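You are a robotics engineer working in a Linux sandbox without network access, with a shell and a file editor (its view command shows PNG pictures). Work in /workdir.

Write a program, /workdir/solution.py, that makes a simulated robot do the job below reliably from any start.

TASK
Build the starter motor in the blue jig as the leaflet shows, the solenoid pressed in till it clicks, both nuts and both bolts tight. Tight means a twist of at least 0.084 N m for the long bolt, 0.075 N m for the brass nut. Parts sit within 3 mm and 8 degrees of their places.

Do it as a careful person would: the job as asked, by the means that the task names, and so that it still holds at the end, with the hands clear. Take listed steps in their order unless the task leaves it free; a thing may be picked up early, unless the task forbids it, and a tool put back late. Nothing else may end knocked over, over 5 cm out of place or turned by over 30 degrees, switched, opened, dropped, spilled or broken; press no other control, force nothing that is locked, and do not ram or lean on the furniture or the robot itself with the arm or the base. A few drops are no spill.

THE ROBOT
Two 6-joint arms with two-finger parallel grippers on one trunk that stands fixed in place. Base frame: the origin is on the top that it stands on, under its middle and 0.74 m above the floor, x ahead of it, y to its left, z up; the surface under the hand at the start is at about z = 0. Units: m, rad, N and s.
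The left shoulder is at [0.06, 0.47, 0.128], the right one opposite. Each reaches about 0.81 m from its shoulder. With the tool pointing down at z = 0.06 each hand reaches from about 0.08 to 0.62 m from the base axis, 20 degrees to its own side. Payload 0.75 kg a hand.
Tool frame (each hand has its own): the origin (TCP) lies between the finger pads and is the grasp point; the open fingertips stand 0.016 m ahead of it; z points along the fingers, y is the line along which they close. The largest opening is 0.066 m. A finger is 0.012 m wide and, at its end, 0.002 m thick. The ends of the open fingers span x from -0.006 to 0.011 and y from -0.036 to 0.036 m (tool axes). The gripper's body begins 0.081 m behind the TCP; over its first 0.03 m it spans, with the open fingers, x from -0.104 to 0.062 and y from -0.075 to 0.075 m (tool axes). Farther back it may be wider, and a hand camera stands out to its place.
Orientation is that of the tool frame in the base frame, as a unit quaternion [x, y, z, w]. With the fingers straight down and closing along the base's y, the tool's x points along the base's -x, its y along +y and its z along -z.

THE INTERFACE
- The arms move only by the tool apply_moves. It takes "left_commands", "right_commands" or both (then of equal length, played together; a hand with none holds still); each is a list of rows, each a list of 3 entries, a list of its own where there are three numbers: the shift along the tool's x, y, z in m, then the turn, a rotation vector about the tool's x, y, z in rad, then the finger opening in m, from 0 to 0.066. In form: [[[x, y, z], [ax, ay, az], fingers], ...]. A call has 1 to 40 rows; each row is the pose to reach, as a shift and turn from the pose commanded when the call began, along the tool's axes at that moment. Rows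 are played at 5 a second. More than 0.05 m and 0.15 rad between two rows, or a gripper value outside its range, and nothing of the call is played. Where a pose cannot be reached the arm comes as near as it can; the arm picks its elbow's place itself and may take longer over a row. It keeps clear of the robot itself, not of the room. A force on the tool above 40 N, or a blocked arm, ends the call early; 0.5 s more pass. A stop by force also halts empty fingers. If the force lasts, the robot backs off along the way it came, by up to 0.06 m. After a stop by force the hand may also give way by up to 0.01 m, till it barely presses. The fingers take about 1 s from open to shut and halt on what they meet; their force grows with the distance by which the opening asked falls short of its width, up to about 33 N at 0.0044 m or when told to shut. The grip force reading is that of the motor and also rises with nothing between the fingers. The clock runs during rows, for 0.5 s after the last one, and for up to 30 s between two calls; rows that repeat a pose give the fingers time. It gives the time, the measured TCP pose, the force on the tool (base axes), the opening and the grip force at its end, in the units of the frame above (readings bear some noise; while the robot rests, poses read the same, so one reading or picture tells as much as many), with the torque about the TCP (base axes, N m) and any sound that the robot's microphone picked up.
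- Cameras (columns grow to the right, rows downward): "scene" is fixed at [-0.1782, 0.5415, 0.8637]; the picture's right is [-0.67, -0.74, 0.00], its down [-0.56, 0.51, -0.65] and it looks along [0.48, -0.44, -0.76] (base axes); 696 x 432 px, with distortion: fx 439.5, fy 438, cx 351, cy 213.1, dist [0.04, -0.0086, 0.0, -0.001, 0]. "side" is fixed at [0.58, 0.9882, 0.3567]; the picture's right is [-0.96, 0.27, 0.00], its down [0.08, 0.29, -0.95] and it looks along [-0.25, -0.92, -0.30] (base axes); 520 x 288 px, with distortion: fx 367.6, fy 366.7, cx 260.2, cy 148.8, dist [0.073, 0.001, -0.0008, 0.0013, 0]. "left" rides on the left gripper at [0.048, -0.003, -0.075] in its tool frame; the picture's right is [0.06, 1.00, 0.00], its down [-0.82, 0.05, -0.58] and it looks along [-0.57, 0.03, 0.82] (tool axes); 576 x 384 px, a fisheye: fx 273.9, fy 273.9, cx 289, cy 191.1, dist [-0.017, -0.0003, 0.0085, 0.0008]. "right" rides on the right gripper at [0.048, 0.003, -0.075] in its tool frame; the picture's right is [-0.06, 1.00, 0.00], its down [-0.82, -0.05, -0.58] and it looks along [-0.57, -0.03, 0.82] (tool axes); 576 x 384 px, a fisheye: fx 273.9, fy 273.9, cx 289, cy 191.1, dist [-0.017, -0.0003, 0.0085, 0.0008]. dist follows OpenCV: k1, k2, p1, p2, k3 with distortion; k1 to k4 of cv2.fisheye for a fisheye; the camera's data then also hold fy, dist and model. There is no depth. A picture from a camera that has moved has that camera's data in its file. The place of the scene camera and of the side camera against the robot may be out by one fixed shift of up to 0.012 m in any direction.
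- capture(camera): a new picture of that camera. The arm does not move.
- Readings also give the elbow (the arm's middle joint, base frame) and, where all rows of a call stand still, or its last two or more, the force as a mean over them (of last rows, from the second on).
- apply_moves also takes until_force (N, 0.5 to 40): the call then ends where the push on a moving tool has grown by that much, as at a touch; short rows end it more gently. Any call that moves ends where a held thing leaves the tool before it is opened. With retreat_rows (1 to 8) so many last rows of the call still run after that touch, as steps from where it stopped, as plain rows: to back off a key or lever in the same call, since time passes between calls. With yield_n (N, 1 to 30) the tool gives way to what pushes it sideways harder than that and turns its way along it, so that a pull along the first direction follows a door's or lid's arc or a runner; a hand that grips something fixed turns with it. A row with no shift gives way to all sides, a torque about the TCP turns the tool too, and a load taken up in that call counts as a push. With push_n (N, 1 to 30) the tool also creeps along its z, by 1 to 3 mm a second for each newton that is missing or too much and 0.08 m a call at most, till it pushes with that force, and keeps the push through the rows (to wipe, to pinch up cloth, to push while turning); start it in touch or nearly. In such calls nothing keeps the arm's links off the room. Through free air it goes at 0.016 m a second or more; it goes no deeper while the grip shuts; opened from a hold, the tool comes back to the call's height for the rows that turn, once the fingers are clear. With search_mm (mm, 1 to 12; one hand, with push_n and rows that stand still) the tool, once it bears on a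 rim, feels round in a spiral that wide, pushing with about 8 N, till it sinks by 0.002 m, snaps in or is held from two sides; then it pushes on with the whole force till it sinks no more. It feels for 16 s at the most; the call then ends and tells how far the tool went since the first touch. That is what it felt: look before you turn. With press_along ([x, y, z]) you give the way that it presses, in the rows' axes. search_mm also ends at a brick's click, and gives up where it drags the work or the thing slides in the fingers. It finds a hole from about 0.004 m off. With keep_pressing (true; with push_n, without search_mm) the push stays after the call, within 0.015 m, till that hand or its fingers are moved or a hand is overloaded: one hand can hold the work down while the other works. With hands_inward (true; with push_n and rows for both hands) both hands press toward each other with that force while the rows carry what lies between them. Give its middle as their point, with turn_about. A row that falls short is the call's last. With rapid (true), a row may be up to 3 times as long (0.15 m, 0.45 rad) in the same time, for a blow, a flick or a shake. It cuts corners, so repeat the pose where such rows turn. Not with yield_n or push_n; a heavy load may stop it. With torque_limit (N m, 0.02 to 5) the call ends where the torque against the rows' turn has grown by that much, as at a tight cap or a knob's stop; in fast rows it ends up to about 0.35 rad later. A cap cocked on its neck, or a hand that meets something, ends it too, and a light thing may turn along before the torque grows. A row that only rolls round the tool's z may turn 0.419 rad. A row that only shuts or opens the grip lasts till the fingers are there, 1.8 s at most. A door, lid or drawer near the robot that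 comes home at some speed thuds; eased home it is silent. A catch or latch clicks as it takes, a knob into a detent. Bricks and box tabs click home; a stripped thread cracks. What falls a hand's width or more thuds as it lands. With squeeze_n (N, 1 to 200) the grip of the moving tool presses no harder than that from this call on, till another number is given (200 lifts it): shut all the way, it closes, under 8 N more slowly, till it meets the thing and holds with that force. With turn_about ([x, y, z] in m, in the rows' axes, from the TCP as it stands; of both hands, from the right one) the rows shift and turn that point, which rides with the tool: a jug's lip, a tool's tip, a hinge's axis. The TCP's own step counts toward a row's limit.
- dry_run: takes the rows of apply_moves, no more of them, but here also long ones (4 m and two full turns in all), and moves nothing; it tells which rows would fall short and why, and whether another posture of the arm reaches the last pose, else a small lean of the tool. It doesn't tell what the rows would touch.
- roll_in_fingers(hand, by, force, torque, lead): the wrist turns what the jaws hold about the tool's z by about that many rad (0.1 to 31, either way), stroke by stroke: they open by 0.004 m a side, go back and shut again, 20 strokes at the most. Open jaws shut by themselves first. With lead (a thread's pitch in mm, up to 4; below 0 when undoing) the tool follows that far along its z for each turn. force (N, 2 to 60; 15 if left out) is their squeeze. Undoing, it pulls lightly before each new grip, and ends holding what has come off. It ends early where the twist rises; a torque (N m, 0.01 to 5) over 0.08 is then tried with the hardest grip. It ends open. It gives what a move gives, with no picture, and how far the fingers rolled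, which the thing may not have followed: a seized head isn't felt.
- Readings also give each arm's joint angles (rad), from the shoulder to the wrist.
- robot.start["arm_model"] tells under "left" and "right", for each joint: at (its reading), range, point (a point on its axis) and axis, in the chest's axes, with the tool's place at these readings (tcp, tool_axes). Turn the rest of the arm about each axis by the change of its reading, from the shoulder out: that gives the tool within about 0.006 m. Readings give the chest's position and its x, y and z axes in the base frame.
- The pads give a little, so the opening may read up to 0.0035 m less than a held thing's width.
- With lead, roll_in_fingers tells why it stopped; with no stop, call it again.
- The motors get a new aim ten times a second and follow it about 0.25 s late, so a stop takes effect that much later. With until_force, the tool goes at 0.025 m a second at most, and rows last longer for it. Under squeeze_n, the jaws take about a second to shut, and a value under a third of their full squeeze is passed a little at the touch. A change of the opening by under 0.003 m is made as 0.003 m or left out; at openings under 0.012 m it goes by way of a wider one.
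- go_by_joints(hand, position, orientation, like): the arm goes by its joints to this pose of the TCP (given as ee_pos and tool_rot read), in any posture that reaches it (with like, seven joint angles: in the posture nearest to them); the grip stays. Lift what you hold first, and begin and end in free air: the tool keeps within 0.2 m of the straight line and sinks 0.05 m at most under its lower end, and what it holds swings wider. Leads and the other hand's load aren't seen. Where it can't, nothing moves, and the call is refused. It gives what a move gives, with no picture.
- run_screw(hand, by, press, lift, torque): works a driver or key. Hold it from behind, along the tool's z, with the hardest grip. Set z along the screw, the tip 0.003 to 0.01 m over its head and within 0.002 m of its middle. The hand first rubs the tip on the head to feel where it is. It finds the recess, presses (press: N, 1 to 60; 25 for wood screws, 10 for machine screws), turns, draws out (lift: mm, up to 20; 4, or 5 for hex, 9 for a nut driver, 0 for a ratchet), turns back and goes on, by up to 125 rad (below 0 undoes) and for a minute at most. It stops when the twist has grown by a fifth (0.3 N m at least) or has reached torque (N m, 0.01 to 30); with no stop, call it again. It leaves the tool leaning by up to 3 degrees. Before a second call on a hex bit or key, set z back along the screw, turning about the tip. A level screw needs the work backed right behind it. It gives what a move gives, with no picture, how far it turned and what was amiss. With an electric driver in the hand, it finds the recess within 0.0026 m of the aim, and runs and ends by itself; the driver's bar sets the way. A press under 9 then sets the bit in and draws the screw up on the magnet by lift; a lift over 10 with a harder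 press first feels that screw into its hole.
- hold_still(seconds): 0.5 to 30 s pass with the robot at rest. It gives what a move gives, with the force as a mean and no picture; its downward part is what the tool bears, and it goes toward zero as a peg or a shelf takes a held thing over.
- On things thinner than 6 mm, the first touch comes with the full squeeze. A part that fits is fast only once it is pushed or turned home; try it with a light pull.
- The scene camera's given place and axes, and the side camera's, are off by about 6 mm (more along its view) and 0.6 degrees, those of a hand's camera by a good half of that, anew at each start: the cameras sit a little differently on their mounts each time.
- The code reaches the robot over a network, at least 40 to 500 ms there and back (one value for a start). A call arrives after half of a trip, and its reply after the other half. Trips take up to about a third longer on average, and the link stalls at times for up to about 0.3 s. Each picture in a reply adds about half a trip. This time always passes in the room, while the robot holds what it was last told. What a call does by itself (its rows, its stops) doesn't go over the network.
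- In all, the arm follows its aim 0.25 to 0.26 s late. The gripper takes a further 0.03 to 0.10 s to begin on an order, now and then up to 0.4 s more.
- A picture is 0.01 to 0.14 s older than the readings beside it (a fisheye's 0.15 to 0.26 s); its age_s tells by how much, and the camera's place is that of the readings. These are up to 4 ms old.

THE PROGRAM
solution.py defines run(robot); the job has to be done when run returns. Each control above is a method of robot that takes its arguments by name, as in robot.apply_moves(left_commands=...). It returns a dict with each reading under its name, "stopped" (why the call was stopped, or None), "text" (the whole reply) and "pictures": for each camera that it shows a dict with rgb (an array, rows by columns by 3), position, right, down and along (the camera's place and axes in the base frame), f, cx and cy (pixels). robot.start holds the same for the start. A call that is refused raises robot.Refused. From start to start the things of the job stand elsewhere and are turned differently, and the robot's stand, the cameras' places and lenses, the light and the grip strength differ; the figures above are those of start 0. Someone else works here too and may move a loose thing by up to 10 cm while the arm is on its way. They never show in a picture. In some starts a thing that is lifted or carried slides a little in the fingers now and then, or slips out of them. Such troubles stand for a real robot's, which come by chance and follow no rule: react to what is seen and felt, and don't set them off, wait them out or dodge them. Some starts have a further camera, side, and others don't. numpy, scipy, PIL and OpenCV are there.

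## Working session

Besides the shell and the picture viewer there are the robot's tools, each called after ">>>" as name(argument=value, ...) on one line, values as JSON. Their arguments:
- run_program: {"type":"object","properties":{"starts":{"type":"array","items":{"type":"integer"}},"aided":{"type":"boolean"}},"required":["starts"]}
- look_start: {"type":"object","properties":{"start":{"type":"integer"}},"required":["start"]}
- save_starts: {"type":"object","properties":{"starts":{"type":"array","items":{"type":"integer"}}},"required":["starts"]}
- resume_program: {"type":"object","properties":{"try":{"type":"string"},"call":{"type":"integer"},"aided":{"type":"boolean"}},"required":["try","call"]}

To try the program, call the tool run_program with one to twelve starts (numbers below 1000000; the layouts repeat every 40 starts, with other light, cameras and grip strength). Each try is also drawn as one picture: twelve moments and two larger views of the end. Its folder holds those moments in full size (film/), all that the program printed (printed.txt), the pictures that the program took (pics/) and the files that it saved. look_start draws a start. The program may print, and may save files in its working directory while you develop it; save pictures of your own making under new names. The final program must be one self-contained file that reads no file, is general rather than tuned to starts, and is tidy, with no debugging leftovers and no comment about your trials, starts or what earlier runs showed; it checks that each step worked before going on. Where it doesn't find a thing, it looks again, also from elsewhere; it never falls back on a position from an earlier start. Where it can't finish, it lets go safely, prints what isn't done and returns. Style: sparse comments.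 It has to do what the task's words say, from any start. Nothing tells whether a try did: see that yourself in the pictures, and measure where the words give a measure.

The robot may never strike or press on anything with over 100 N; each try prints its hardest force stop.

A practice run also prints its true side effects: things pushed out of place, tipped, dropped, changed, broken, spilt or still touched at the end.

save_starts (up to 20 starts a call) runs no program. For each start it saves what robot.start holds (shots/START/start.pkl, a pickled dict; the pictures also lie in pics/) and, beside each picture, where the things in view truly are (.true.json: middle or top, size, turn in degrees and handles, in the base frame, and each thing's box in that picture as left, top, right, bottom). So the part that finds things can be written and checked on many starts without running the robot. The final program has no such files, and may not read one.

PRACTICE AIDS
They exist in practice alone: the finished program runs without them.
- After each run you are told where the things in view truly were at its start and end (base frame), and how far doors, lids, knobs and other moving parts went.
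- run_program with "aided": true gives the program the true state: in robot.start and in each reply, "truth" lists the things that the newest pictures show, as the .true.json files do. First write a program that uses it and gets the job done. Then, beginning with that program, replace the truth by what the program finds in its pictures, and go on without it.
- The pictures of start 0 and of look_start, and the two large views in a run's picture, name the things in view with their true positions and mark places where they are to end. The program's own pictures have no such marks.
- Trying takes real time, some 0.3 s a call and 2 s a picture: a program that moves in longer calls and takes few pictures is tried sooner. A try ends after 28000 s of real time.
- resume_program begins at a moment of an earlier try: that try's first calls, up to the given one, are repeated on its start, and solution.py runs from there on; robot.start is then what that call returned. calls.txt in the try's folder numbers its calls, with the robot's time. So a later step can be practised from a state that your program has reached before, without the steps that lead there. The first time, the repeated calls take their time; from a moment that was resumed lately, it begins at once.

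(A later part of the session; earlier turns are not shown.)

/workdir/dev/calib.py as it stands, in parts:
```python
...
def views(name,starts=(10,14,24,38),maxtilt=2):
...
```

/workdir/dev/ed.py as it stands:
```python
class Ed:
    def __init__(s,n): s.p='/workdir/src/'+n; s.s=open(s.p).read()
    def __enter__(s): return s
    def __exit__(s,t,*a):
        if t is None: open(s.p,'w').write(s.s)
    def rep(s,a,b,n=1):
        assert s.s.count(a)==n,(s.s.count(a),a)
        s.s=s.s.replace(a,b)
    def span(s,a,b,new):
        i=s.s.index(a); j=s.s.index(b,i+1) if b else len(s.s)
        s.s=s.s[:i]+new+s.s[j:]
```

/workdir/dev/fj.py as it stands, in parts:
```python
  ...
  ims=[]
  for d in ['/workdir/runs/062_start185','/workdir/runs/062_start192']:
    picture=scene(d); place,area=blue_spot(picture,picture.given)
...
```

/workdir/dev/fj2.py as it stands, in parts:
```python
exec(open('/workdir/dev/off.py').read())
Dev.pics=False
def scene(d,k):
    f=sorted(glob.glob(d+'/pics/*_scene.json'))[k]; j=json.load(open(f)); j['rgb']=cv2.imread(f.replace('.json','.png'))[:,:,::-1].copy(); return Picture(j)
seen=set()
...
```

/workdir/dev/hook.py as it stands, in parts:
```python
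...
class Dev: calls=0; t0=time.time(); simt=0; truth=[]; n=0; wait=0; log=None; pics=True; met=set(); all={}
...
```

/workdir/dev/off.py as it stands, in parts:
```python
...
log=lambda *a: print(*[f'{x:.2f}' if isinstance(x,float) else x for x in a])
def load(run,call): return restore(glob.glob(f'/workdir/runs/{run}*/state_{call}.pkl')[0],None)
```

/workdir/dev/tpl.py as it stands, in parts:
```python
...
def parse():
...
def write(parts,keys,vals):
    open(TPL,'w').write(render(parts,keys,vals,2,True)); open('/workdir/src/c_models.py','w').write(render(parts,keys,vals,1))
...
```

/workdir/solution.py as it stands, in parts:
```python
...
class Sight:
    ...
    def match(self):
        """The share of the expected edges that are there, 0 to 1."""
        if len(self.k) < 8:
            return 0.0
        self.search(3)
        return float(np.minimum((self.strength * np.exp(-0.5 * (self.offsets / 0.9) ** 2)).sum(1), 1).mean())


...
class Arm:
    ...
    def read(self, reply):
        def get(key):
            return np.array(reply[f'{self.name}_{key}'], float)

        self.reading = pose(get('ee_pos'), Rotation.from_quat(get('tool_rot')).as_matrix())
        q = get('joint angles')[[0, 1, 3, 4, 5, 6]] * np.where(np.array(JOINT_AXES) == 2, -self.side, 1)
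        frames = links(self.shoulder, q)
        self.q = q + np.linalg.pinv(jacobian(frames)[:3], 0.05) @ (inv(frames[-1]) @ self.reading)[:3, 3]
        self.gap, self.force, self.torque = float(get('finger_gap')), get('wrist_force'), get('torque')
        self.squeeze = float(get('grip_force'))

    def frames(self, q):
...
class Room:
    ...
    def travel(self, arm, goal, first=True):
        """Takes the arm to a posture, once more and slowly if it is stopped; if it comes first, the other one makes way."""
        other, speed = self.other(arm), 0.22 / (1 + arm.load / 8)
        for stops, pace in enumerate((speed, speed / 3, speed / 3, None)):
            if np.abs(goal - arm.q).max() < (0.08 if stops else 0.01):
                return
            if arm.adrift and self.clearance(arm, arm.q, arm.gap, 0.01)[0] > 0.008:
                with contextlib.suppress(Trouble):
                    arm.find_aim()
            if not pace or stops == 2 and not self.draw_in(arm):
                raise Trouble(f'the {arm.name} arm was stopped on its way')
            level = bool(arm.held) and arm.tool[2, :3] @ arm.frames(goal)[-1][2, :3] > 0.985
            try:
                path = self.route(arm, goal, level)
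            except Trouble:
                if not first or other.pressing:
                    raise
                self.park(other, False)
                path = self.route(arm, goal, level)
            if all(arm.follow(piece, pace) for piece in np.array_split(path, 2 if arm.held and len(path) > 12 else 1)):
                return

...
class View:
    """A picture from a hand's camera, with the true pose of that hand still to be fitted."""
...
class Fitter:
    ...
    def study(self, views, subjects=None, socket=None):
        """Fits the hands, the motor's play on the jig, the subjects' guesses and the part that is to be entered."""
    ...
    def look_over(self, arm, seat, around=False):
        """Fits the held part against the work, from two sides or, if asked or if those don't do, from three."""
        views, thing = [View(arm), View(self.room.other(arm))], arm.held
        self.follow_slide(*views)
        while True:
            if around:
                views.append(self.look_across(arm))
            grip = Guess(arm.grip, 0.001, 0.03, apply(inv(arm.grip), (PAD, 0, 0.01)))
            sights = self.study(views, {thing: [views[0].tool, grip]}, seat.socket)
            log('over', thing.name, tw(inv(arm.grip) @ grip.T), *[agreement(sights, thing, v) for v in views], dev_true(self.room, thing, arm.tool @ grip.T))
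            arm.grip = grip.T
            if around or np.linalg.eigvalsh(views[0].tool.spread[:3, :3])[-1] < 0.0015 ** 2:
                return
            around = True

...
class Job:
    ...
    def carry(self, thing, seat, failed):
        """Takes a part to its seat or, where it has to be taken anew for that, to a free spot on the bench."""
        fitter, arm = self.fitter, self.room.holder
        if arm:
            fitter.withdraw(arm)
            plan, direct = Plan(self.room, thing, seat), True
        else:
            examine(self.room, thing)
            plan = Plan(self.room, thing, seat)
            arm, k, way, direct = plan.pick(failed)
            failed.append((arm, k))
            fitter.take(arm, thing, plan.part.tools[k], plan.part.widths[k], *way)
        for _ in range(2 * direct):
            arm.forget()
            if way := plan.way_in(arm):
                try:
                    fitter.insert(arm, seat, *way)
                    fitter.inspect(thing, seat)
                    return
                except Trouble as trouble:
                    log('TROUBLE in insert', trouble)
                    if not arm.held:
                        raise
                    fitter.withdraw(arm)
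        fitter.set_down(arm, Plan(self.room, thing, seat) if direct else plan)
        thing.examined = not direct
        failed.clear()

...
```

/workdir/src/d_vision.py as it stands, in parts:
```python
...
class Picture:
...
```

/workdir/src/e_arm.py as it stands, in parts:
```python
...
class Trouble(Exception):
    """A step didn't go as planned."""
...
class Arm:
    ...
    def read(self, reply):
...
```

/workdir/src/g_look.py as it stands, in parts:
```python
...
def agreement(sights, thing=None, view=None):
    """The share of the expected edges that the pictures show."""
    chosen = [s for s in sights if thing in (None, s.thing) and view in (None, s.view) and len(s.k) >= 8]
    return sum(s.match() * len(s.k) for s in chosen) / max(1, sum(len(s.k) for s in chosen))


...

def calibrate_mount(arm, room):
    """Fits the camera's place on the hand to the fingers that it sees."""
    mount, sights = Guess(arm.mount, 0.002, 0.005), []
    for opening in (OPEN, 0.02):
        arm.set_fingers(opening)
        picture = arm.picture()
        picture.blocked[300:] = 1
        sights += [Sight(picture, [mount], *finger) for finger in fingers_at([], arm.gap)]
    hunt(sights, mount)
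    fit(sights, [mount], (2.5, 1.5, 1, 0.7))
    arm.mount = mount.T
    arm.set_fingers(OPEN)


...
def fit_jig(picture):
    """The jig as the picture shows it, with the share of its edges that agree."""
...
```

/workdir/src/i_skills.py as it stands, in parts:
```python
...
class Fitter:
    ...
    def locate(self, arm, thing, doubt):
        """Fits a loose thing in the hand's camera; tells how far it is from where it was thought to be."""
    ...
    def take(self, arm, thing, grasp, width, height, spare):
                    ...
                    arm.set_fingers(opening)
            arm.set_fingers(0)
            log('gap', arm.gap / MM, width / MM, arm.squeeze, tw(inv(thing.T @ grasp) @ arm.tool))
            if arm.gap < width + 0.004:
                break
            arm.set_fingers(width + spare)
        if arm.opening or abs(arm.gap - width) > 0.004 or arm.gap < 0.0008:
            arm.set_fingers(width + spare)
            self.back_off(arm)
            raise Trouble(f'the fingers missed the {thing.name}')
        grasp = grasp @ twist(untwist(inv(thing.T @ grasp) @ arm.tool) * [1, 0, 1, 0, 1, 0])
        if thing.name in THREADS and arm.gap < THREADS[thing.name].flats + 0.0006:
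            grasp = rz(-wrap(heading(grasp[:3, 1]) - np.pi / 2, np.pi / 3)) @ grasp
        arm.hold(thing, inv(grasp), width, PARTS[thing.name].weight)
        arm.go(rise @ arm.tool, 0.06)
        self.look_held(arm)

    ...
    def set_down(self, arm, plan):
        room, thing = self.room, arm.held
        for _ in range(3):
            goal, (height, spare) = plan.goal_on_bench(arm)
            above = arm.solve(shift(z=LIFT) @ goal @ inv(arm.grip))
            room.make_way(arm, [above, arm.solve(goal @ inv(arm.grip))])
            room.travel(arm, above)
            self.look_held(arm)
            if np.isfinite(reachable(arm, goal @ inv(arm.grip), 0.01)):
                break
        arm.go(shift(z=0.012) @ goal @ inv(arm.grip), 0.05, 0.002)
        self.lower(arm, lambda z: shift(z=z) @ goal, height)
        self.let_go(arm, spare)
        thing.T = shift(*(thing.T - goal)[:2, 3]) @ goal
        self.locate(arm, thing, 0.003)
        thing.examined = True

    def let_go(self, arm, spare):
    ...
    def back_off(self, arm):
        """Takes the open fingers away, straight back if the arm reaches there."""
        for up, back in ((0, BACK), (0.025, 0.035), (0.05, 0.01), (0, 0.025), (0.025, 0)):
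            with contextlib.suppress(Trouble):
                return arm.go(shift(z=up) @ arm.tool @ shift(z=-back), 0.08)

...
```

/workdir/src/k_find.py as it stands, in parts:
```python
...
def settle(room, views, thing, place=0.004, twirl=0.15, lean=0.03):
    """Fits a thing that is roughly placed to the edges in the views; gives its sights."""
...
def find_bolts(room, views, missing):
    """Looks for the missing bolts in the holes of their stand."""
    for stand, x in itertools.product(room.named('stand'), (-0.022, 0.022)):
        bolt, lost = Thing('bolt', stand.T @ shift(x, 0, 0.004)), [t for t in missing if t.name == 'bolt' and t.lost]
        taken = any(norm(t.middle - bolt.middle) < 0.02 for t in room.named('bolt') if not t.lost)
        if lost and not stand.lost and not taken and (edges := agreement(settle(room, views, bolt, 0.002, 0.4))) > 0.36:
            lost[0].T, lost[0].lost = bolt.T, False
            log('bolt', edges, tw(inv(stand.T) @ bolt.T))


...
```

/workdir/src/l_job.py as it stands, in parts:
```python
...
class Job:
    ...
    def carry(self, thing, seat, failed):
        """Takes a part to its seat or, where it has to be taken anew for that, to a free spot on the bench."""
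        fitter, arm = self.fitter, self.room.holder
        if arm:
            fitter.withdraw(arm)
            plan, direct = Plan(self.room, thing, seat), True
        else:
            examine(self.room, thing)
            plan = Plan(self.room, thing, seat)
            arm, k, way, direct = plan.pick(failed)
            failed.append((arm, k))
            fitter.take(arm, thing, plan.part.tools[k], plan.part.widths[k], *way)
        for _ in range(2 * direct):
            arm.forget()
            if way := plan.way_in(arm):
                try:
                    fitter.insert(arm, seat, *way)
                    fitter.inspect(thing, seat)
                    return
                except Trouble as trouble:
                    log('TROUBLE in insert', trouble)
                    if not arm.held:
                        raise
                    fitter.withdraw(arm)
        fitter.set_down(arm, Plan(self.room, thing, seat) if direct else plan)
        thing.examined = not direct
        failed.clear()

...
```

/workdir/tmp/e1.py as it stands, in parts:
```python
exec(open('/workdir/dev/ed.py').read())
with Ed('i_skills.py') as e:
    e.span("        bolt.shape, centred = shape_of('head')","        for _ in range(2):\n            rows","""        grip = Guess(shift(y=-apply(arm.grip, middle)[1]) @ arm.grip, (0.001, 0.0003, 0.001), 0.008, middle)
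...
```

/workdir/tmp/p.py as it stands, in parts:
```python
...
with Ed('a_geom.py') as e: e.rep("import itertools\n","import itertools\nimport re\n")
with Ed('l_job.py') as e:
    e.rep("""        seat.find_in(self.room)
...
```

View /workdir/tmp/o.png

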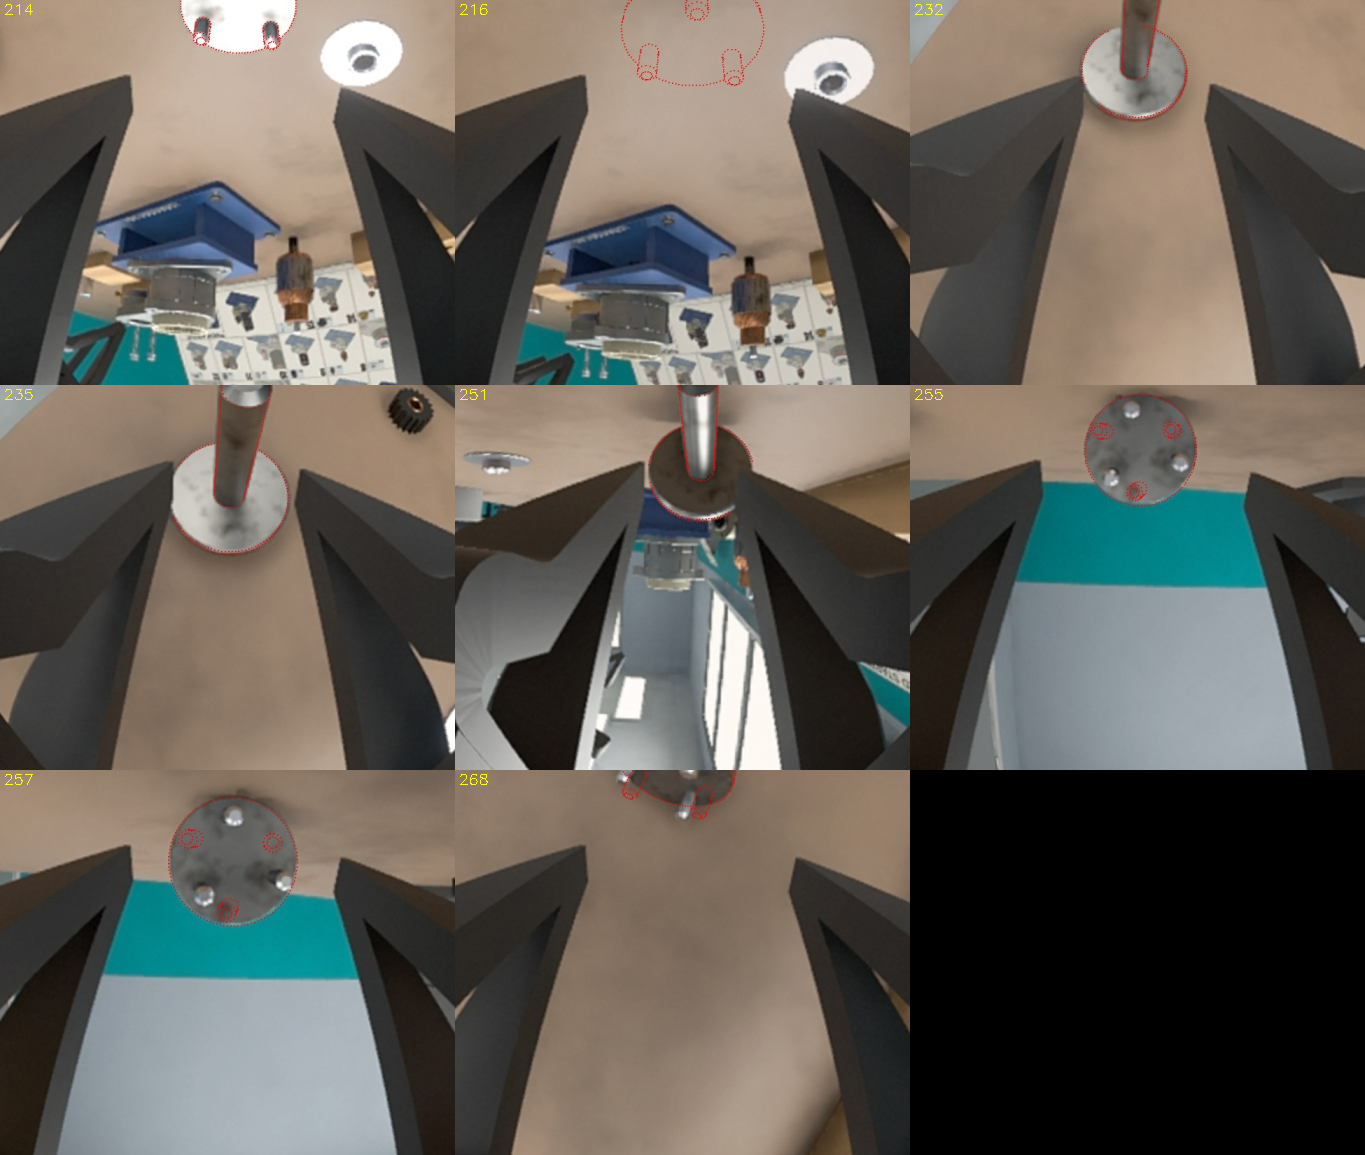

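```bash
cd /workdir; cat > /tmp/e.py <<'EOF'
exec(open('/workdir/dev/ed.py').read())
with Ed('i_skills.py') as e:
    e.rep("""            self.back_off(arm)
            raise Trouble(f'the fingers missed the {thing.name}')""","""            self.back_off(arm)
            thing.examined = False
            raise Trouble(f'the fingers missed the {thing.name}')""")
    e.rep("""        self.locate(arm, thing, 0.003)
        thing.examined = True
""","""        thing.examined = False
        self.locate(arm, thing, 0.003)
""")
with Ed('l_job.py') as e:
    e.rep("thing.examined = not direct\n","thing.examined = not direct and thing.name != 'carrier'\n")
EOF
python3 /tmp/e.py; cat dev/build.py; cat src/j_screws.py; head -20 src/a_geom.py; python3 -c "import pyflakes" 
```

```text
import glob,sys
files=sorted(glob.glob('/workdir/src/*.py'))+['/workdir/dev/'+a for a in sys.argv[1:]]
open('/workdir/solution.py','w').write(''.join(open(f).read() for f in files))


# ---------------------------------------------------------------- nuts and bolts

class Thread:
    """A screw's pitch, the fingers' gap on its flats and on its flange, and the height for the fingertips, in mm."""

    def __init__(self, *sizes):
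        self.pitch, self.flats, self.flange, self.hold = np.array(sizes) * MM


THREADS = {'nut': Thread(1.25, 12.3, 16.4, 4), 'bolt': Thread(0.8, 9.5, 12.9, 128.4)}
ENGAGED, LOOSE = 0.007, 0.0195
TWIST = 0.12


class Screwing:
    """Runs a screw down and tightens it with strokes of the wrist, telling its height by counting the turns."""

    def __init__(self, fitter, seat):
        self.fitter, self.room, self.screw, self.seat = fitter, fitter.room, seat.thing, seat
        self.thread, self.arm, self.slant = THREADS[seat.name], None, None
        self.left, self.higher, self.stalls, self.misses = ENGAGED, 0.0, 0, 0

    @property
    def height(self):
        return max(self.left, 0) + self.higher

    @property
    def place(self):
        return shift(*self.seat.at(-ENGAGED)[:3, 3]) @ shift(z=self.height)

    def posture(self, arm, slant, back=0.0):
        """Joint angles that put the wrist's axis through the screw's flats."""
        flats = self.place @ shift(z=self.thread.hold + 0.002)
        return arm.solve(flats @ slant @ shift(z=0.002 - TIP - back - arm.tip[2, 3]) @ arm.tip)

    def window(self, arm, slant):
        """The best span for the wrist, one that keeps the fingers free and near level: its merit and both ends."""
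        angles = np.linspace(-2.9, 2.9, 59)
        q = np.c_[np.tile(self.posture(arm, slant, 0.003)[:5], (len(angles), 1)), angles]
        free = np.min([self.room.clearance(arm, q, gap, 0.003, [self.screw], np.zeros((0, 4)))
                       for gap in (self.thread.flange, LOOSE)], 0)
        rocking = np.abs(arm.frames(q)[-1][:, 2, 1])
        merit = np.minimum(np.minimum(free / 0.003, (0.33 - rocking) / 0.12), 1)
        return max((merit[i:j + 1].min() + 0.25 * np.log(j - i) - 0.003 * abs(angles[i] - arm.q[5]), angles[i], angles[j])
                   for i in range(len(angles)) for j in range(i + 6, min(i + 47, len(angles))))

    def choose_hand(self):
        """Takes the hand and the slant that have the best window with the least lean and a bent elbow."""
        tilts, ways = (a.ravel() for a in np.meshgrid(np.arange(0, 33, 2) * DEG, AZIMUTHS * DEG, indexing='ij'))
        slants, options = spin(2, ways) @ spin(1, tilts) @ spin(2, -ways) @ DOWN, []
        for arm in self.room.arms:
            arm.forget()
            q = np.array([self.posture(arm, slants, back) for back in (0, 0.015)]) * [1, 1, 1, 1, 1, 0]
            score = np.where(slack(q).min(0) > 0.02, -tilts - 2 * np.maximum(0.9 - q[0, :, 2], 0) ** 2, -np.inf)
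            for _ in range(5):
                k = score.argmax()
                if np.isfinite(score[k]):
                    options.append((score[k] + 0.3 * self.window(arm, shift(z=-self.height) @ slants[k])[0], arm, slants[k]))
                score[slants[:, :3, 2] @ slants[k, :3, 2] > np.cos(4.5 * DEG)] = -np.inf
        if not options:
            raise Trouble(f'neither hand can turn the {self.screw.name}')
        _, self.arm, self.slant = max(options, key=lambda option: option[0])
        log('driver', self.arm.name, lean_of(self.slant @ DOWN) / DEG, self.posture(self.arm, self.slant)[2], np.array(self.window(self.arm, self.slant)) * [10, 57, 57])

    def look(self):
        """Finds where the hand stands to the motor."""
        guess = Guess(self.place @ rz(heading(self.screw.T[:3, 0])), (0.0003, 0.0003, 0.002), (0.003, 0.003, 0.3))
        sights = self.fitter.study([View(self.arm)], {self.screw: [guess]}, self.seat.socket)
        log('  look', self.left / MM, self.higher / MM, tw(inv(self.place) @ guess.T)[:3], agreement(sights, self.screw), dev_screw(self.screw))
        self.screw.T = self.place @ rz(heading(guess.T[:3, 0]))
        if agreement(sights) < 0.25:
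            self.arm.forget()
            raise Trouble("the motor isn't where it was")

    def centre(self):
        arm = self.arm
        for _ in range(6):
            q = np.r_[self.posture(arm, self.slant)[:5], arm.q[5]]
            miss = (arm.frames(q)[-1] - arm.tool)[:3, 3]
            log('  centre', miss / MM)
            if norm(miss * [1, 1, 0.7]) < 0.001:
                break
            arm.follow([q], 0.03)

    def feel(self):
        """The fingers' gap tells whether they hold the flats, or are too low or too high for that."""
        gap, thread = self.arm.gap, self.thread
        if gap < thread.flats - 0.0012:
            self.higher, self.misses = max(self.higher - 0.0012, -0.0015 - max(self.left, 0)), self.misses + 1
            raise Trouble(f'the fingers came off the {self.screw.name}')
        if gap > thread.flange + 0.002:
            raise Trouble(f'the fingers met something beside the {self.screw.name}')
        self.misses, self.higher = 0, self.higher + 0.0004 if gap > thread.flange - 0.0009 else 0.96 * self.higher

    def open_fingers(self):
        for _ in range(2):
            if self.arm.gap < LOOSE - 0.0015 or self.arm.opening < LOOSE:
                self.arm.relax(LOOSE, squeeze_n=200)

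    def twist_home(self, last):
        """Turns on slowly with the hardest grip; tells whether the twist stopped that twice running."""
        arm, stops = self.arm, 0
        arm.set_fingers(0, squeeze_n=200)
        while stops == 1 or not stops and arm.aimed[5] < last - 0.05:
            stopped = arm.roll(min(max(last, arm.q[5] + 0.3), JOINT_HIGH[5] + 0.1), 0.04, TWIST)
            log('  tighten', bool(stopped), arm.q[5] / DEG, arm.gap / MM, arm.torque[2])
            self.feel()
            stops = stops + 1 if 'torque' in stopped else 0
        return stops == 2

    def stroke(self, short):
        """Takes the screw anew and turns it; tells whether it came tight."""
        arm, per_radian = self.arm, self.thread.pitch / (2 * np.pi)
        _, first, last = self.window(arm, self.slant)
        if arm.roll(first, 0.4, 0.12):
            raise Trouble('the open fingers caught on something')
        self.centre()
        last = min(last, first + (self.left - short) / per_radian + 0.1) if short else last
        near = self.left - (last - first) * per_radian < 0.0008
        arm.relax(0, squeeze_n=18 if near else 10)
        log('  grip', arm.gap / MM, arm.force)
        self.feel()
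        start, stopped = arm.q[5], ''
        try:
            stopped = arm.roll(last, 0.12 if near else 0.4, 0.06)
            tight = 'torque' in stopped and self.twist_home(last)
        finally:
            share = 1 if arm.gap > self.thread.flats - 0.0012 else 0.7 if stopped else 0
            self.left -= (arm.q[5] - start) * per_radian * share
        log('stroke', first / DEG, last / DEG, (arm.q[5] - start) / DEG, tight, arm.gap / MM, arm.force, self.left / MM, (arm.tool[2, 3] - TIP - self.place[2, 3] - self.thread.hold) / MM)
        self.feel()
        self.open_fingers()
        self.stalls = self.stalls + 1 if tight else 0
        return tight

    def run(self, short=0.0):
        """Tells whether the screw is home and tight, or as far short of that as asked."""
        self.choose_hand()
        arm, room = self.arm, self.room
        over = np.r_[self.posture(arm, self.slant, 0.015)[:5], self.window(arm, self.slant)[1]]
        room.make_way(arm, [over, np.r_[over[:5], over[5] + 2], np.r_[over[:5], over[5] + 4]])
        arm.set_fingers(LOOSE + 0.004)
        room.travel(arm, over)
        self.look()
        try:
            self.centre()
            arm.set_fingers(LOOSE)
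            looked = np.inf
            while self.left > (short or -ENGAGED):
                if self.left < looked - 0.002:
                    self.look()
                    looked = self.left
                if self.stroke(short):
                    if self.left > 0.002 and self.stalls < 3:
                        raise Trouble(f'the {self.screw.name} stalled early')
                    return True
            return bool(short)
        finally:
            self.open_fingers()
            arm.go(arm.tool @ shift(z=-0.025), 0.06)
            self.screw.T = self.place @ rz(heading(self.screw.T[:3, 0]))
"""Builds the geared starter motor in the blue jig.

Every thing is found by fitting a solid model to the edges in the pictures. Lengths are in
metres, except in the model tables, which are in millimetres. Poses are 4 x 4 matrices.
"""
import contextlib
import functools
import itertools
import re

import cv2
import numpy as np
from scipy import ndimage
from scipy.sparse.csgraph import dijkstra
from scipy.spatial import ConvexHull, cKDTree
from scipy.spatial.transform import Rotation

cv2.setNumThreads(1)
MM = 1e-3
DEG = np.pi / 180Traceback (most recent call last):
  File "<string>", line 1, in <module>
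    import pyflakes
ModuleNotFoundError: No module named 'pyflakes'
```

```bash
cd /workdir; cat > dev/final.py <<'EOF'
import glob,ast,re,sys,collections
text=''.join(open(f).read() for f in sorted(glob.glob('/workdir/src/*.py')))
lines=[l for l in text.split('\n') if not re.match(r'\s*(log\(|checkpoint\(|dev_trouble\(|Dev\.tried|thing\.note = )',l)]
text='\n'.join(lines)
for a,b in [("""                except Trouble as trouble:
                    if not arm.held:""","""                except Trouble:
                    if not arm.held:"""),
 ("            sights = self.study(views, {thing: [views[0].tool, grip]}, seat.socket)\n","            self.study(views, {thing: [views[0].tool, grip]}, seat.socket)\n"),
 ("        sights = self.fitter.study([View(self.arm)], {self.screw","        sights = self.fitter.study([View(self.arm)], {self.screw"),
 ("""        self.gap, self.force, self.torque = float(get('finger_gap')), get('wrist_force'), get('torque')
        self.squeeze = float(get('grip_force'))
""","        self.gap = float(get('finger_gap'))\n")]:
    assert text.count(a)==1,a
    text=text.replace(a,b)
tree=ast.parse(text); out=sys.argv[1] if len(sys.argv)>1 else '/workdir/solution.py'
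open(out,'w').write(text)
# checks
loads=collections.Counter(n.id for n in ast.walk(tree) if isinstance(n,ast.Name) and isinstance(n.ctx,ast.Load))
attrs=collections.Counter(n.attr for n in ast.walk(tree) if isinstance(n,ast.Attribute) and isinstance(n.ctx,ast.Load))
for n in tree.body:
    names=[n.name] if isinstance(n,(ast.FunctionDef,ast.ClassDef)) else [x.id for x in ast.walk(n) if isinstance(x,ast.Name) and isinstance(x.ctx,ast.Store)] if isinstance(n,ast.Assign) else [(a.asname or a.name) for a in n.names] if isinstance(n,(ast.Import,ast.ImportFrom)) else []
    for x in names:
        if not loads[x] and not x.startswith('make_') and x!='run': print('unused global',x)
for f in ast.walk(tree):
    if isinstance(f,ast.ClassDef):
        for m in f.body:
            if isinstance(m,ast.FunctionDef) and not attrs[m.name] and not m.name.startswith('__'): print('unused method',f.name,m.name)
    if isinstance(f,ast.FunctionDef):
        L={n.id for n in ast.walk(f) if isinstance(n,ast.Name) and isinstance(n.ctx,ast.Load)}
        S={n.id for n in ast.walk(f) if isinstance(n,ast.Name) and isinstance(n.ctx,ast.Store)}|{a.arg for a in f.args.args}|{n.name for n in ast.walk(f) if isinstance(n,ast.ExceptHandler) and n.name}
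        for x in S-L-{'_','self'}: print('unused local',f.name,x)
for x in {n.attr for n in ast.walk(tree) if isinstance(n,ast.Attribute) and isinstance(n.ctx,ast.Store)}:
    if not attrs[x]: print('unused attr',x)
import builtins
g={}; exec(compile(text,'s','exec'),g)
allstores={n.id for n in ast.walk(tree) if isinstance(n,ast.Name) and isinstance(n.ctx,ast.Store)}|{a.arg for n in ast.walk(tree) if isinstance(n,ast.arguments) for a in [*n.args,*n.kwonlyargs,*filter(None,[n.vararg,n.kwarg])]}|{n.name for n in ast.walk(tree) if isinstance(n,(ast.FunctionDef,ast.ExceptHandler))}
print('undefined',[x for x in loads if x not in g and x not in allstores and not hasattr(builtins,x)])
print('long lines',[(i+1,len(l)) for i,l in enumerate(text.split('\n')) if len(l)>135]); print(len(text.split('\n')),'lines')
EOF
python3 dev/final.py tmp/final.py; cat dev/u4.py | head -30
```

```text
unused local calibrate_mount room
unused local find_bolts edges
unused method Job snug
undefined []
long lines [(449, 161), (1184, 137), (1512, 137), (1668, 140), (2307, 142), (2314, 146), (2325, 150), (2500, 136)]
2871 lines
exec(open('/workdir/dev/mock.py').read())
L=[]; log=lambda *a:L.append(a)
job,m=mock('052_start45',755)
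for _ in range(10):
    action,seat=job.todo[0]
    if action=='place':
        _t=Fitter.take
        def take(self,arm,thing,grasp,width,*a): m.width=width; _t(self,arm,thing,grasp,width,*a)
        Fitter.take=take
    else:
        m.width=THREADS[seat.name].flats; m.turned=getattr(seat,'tt',0); m.total=0.0075/THREADS[seat.name].pitch*6.28
    n=m.n; L.clear(); t=time.time(); getattr(job,action)(seat); job.todo.pop(0); job.mend(); seat.tt=m.turned*(action!='place')
    if action=='place': Fitter.take=_t
    print(action,seat.name,m.n-n,'calls',sum(a[0]=='stroke' for a in L),'strokes',round(time.time()-t,1),seat.screwing and round(seat.screwing.left*1e3,2),[a[1] for a in L if 'TROUBLE' in a[0]])
job.clear_away()
```

```bash
cd /workdir; cat > /tmp/e.py <<'EOF'
exec(open('/workdir/dev/ed.py').read())
with Ed('g_look.py') as e:
    e.rep("def calibrate_mount(arm, room):","def calibrate_mount(arm):")
with Ed('k_survey.py') as e:
    e.rep("calibrate_mount(arm, room)","calibrate_mount(arm)")
with Ed('k_find.py') as e:
    e.rep("(edges := agreement(settle(room, views, bolt, 0.002, 0.4))) > 0.36","agreement(settle(room, views, bolt, 0.002, 0.4)) > 0.36")
    e.rep("log('bolt', edges, tw","log('bolt', tw")
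EOF
python3 /tmp/e.py; dev/go.sh - 0 'MAXTIME=3200; MAXTROUBLE=25' x8.py; timeout 500 python3 dev/u4.py 2>&1 | tail -12 | cut -c1-200; cat > /tmp/t.py <<'EOF'
exec(open('/workdir/dev/off.py').read())
Dev.pics=False; log=print
def scene(d,k):
    f=sorted(glob.glob(d+'/pics/*_scene.json'))[k]; j=json.load(open(f)); j['rgb']=cv2.imread(f.replace('.json','.png'))[:,:,::-1].copy(); return Picture(j)
for d in ('062_start185','062_start194','062_start192'):
    for k in (0,1):
        t=time.time(); print(d,k,fit_jig(scene('/workdir/runs/'+d,k))[0],time.time()-t)
EOF
python3 /tmp/t.py
```

```text
    raise Trouble(f'the fingers missed the {thing.name}')
Trouble: the fingers missed the nut
place nut 146 calls 0 strokes 63.8 None [Trouble('the fingers missed the nut'), Trouble('the fingers missed the nut'), Trouble('the fingers missed the nut'), Trouble('the fingers missed the nut')]
tighten nut 108 calls 13 strokes 3.3 -0.5 []
place nut 36 calls 0 strokes 2.8 None []
tighten nut 104 calls 9 strokes 3.0 -0.5 []
place cover 46 calls 0 strokes 3.8 None []
place bolt 82 calls 0 strokes 6.0 None []
place bolt 61 calls 0 strokes 6.5 None []
snug bolt 100 calls 9 strokes 2.3 1.79 []
tighten bolt 313 calls 30 strokes 4.8 -0.5 []
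tighten bolt 54 calls 4 strokes 1.8 -0.5 []
jig 0.24876457805411145 [318.8  21.9  -1.9]
062_start185 0 0.24876457805411145 0.15135955810546875
jig 0.28775973906613367 [327.4  47.3   1.3]
062_start185 1 0.28775973906613367 0.0727531909942627
jig 0.33083784772567826 [326.  -20.3   0.1]
062_start194 0 0.33083784772567826 0.07368969917297363
jig 0.562649391479135 [325.  -21.    1.3]
062_start194 1 0.562649391479135 0.07406067848205566
jig 0.6611592009905928 [321.2 -41.9   6.4]
062_start192 0 0.6611592009905928 0.07380270957946777
062_start192 1 0 0.013840436935424805
```

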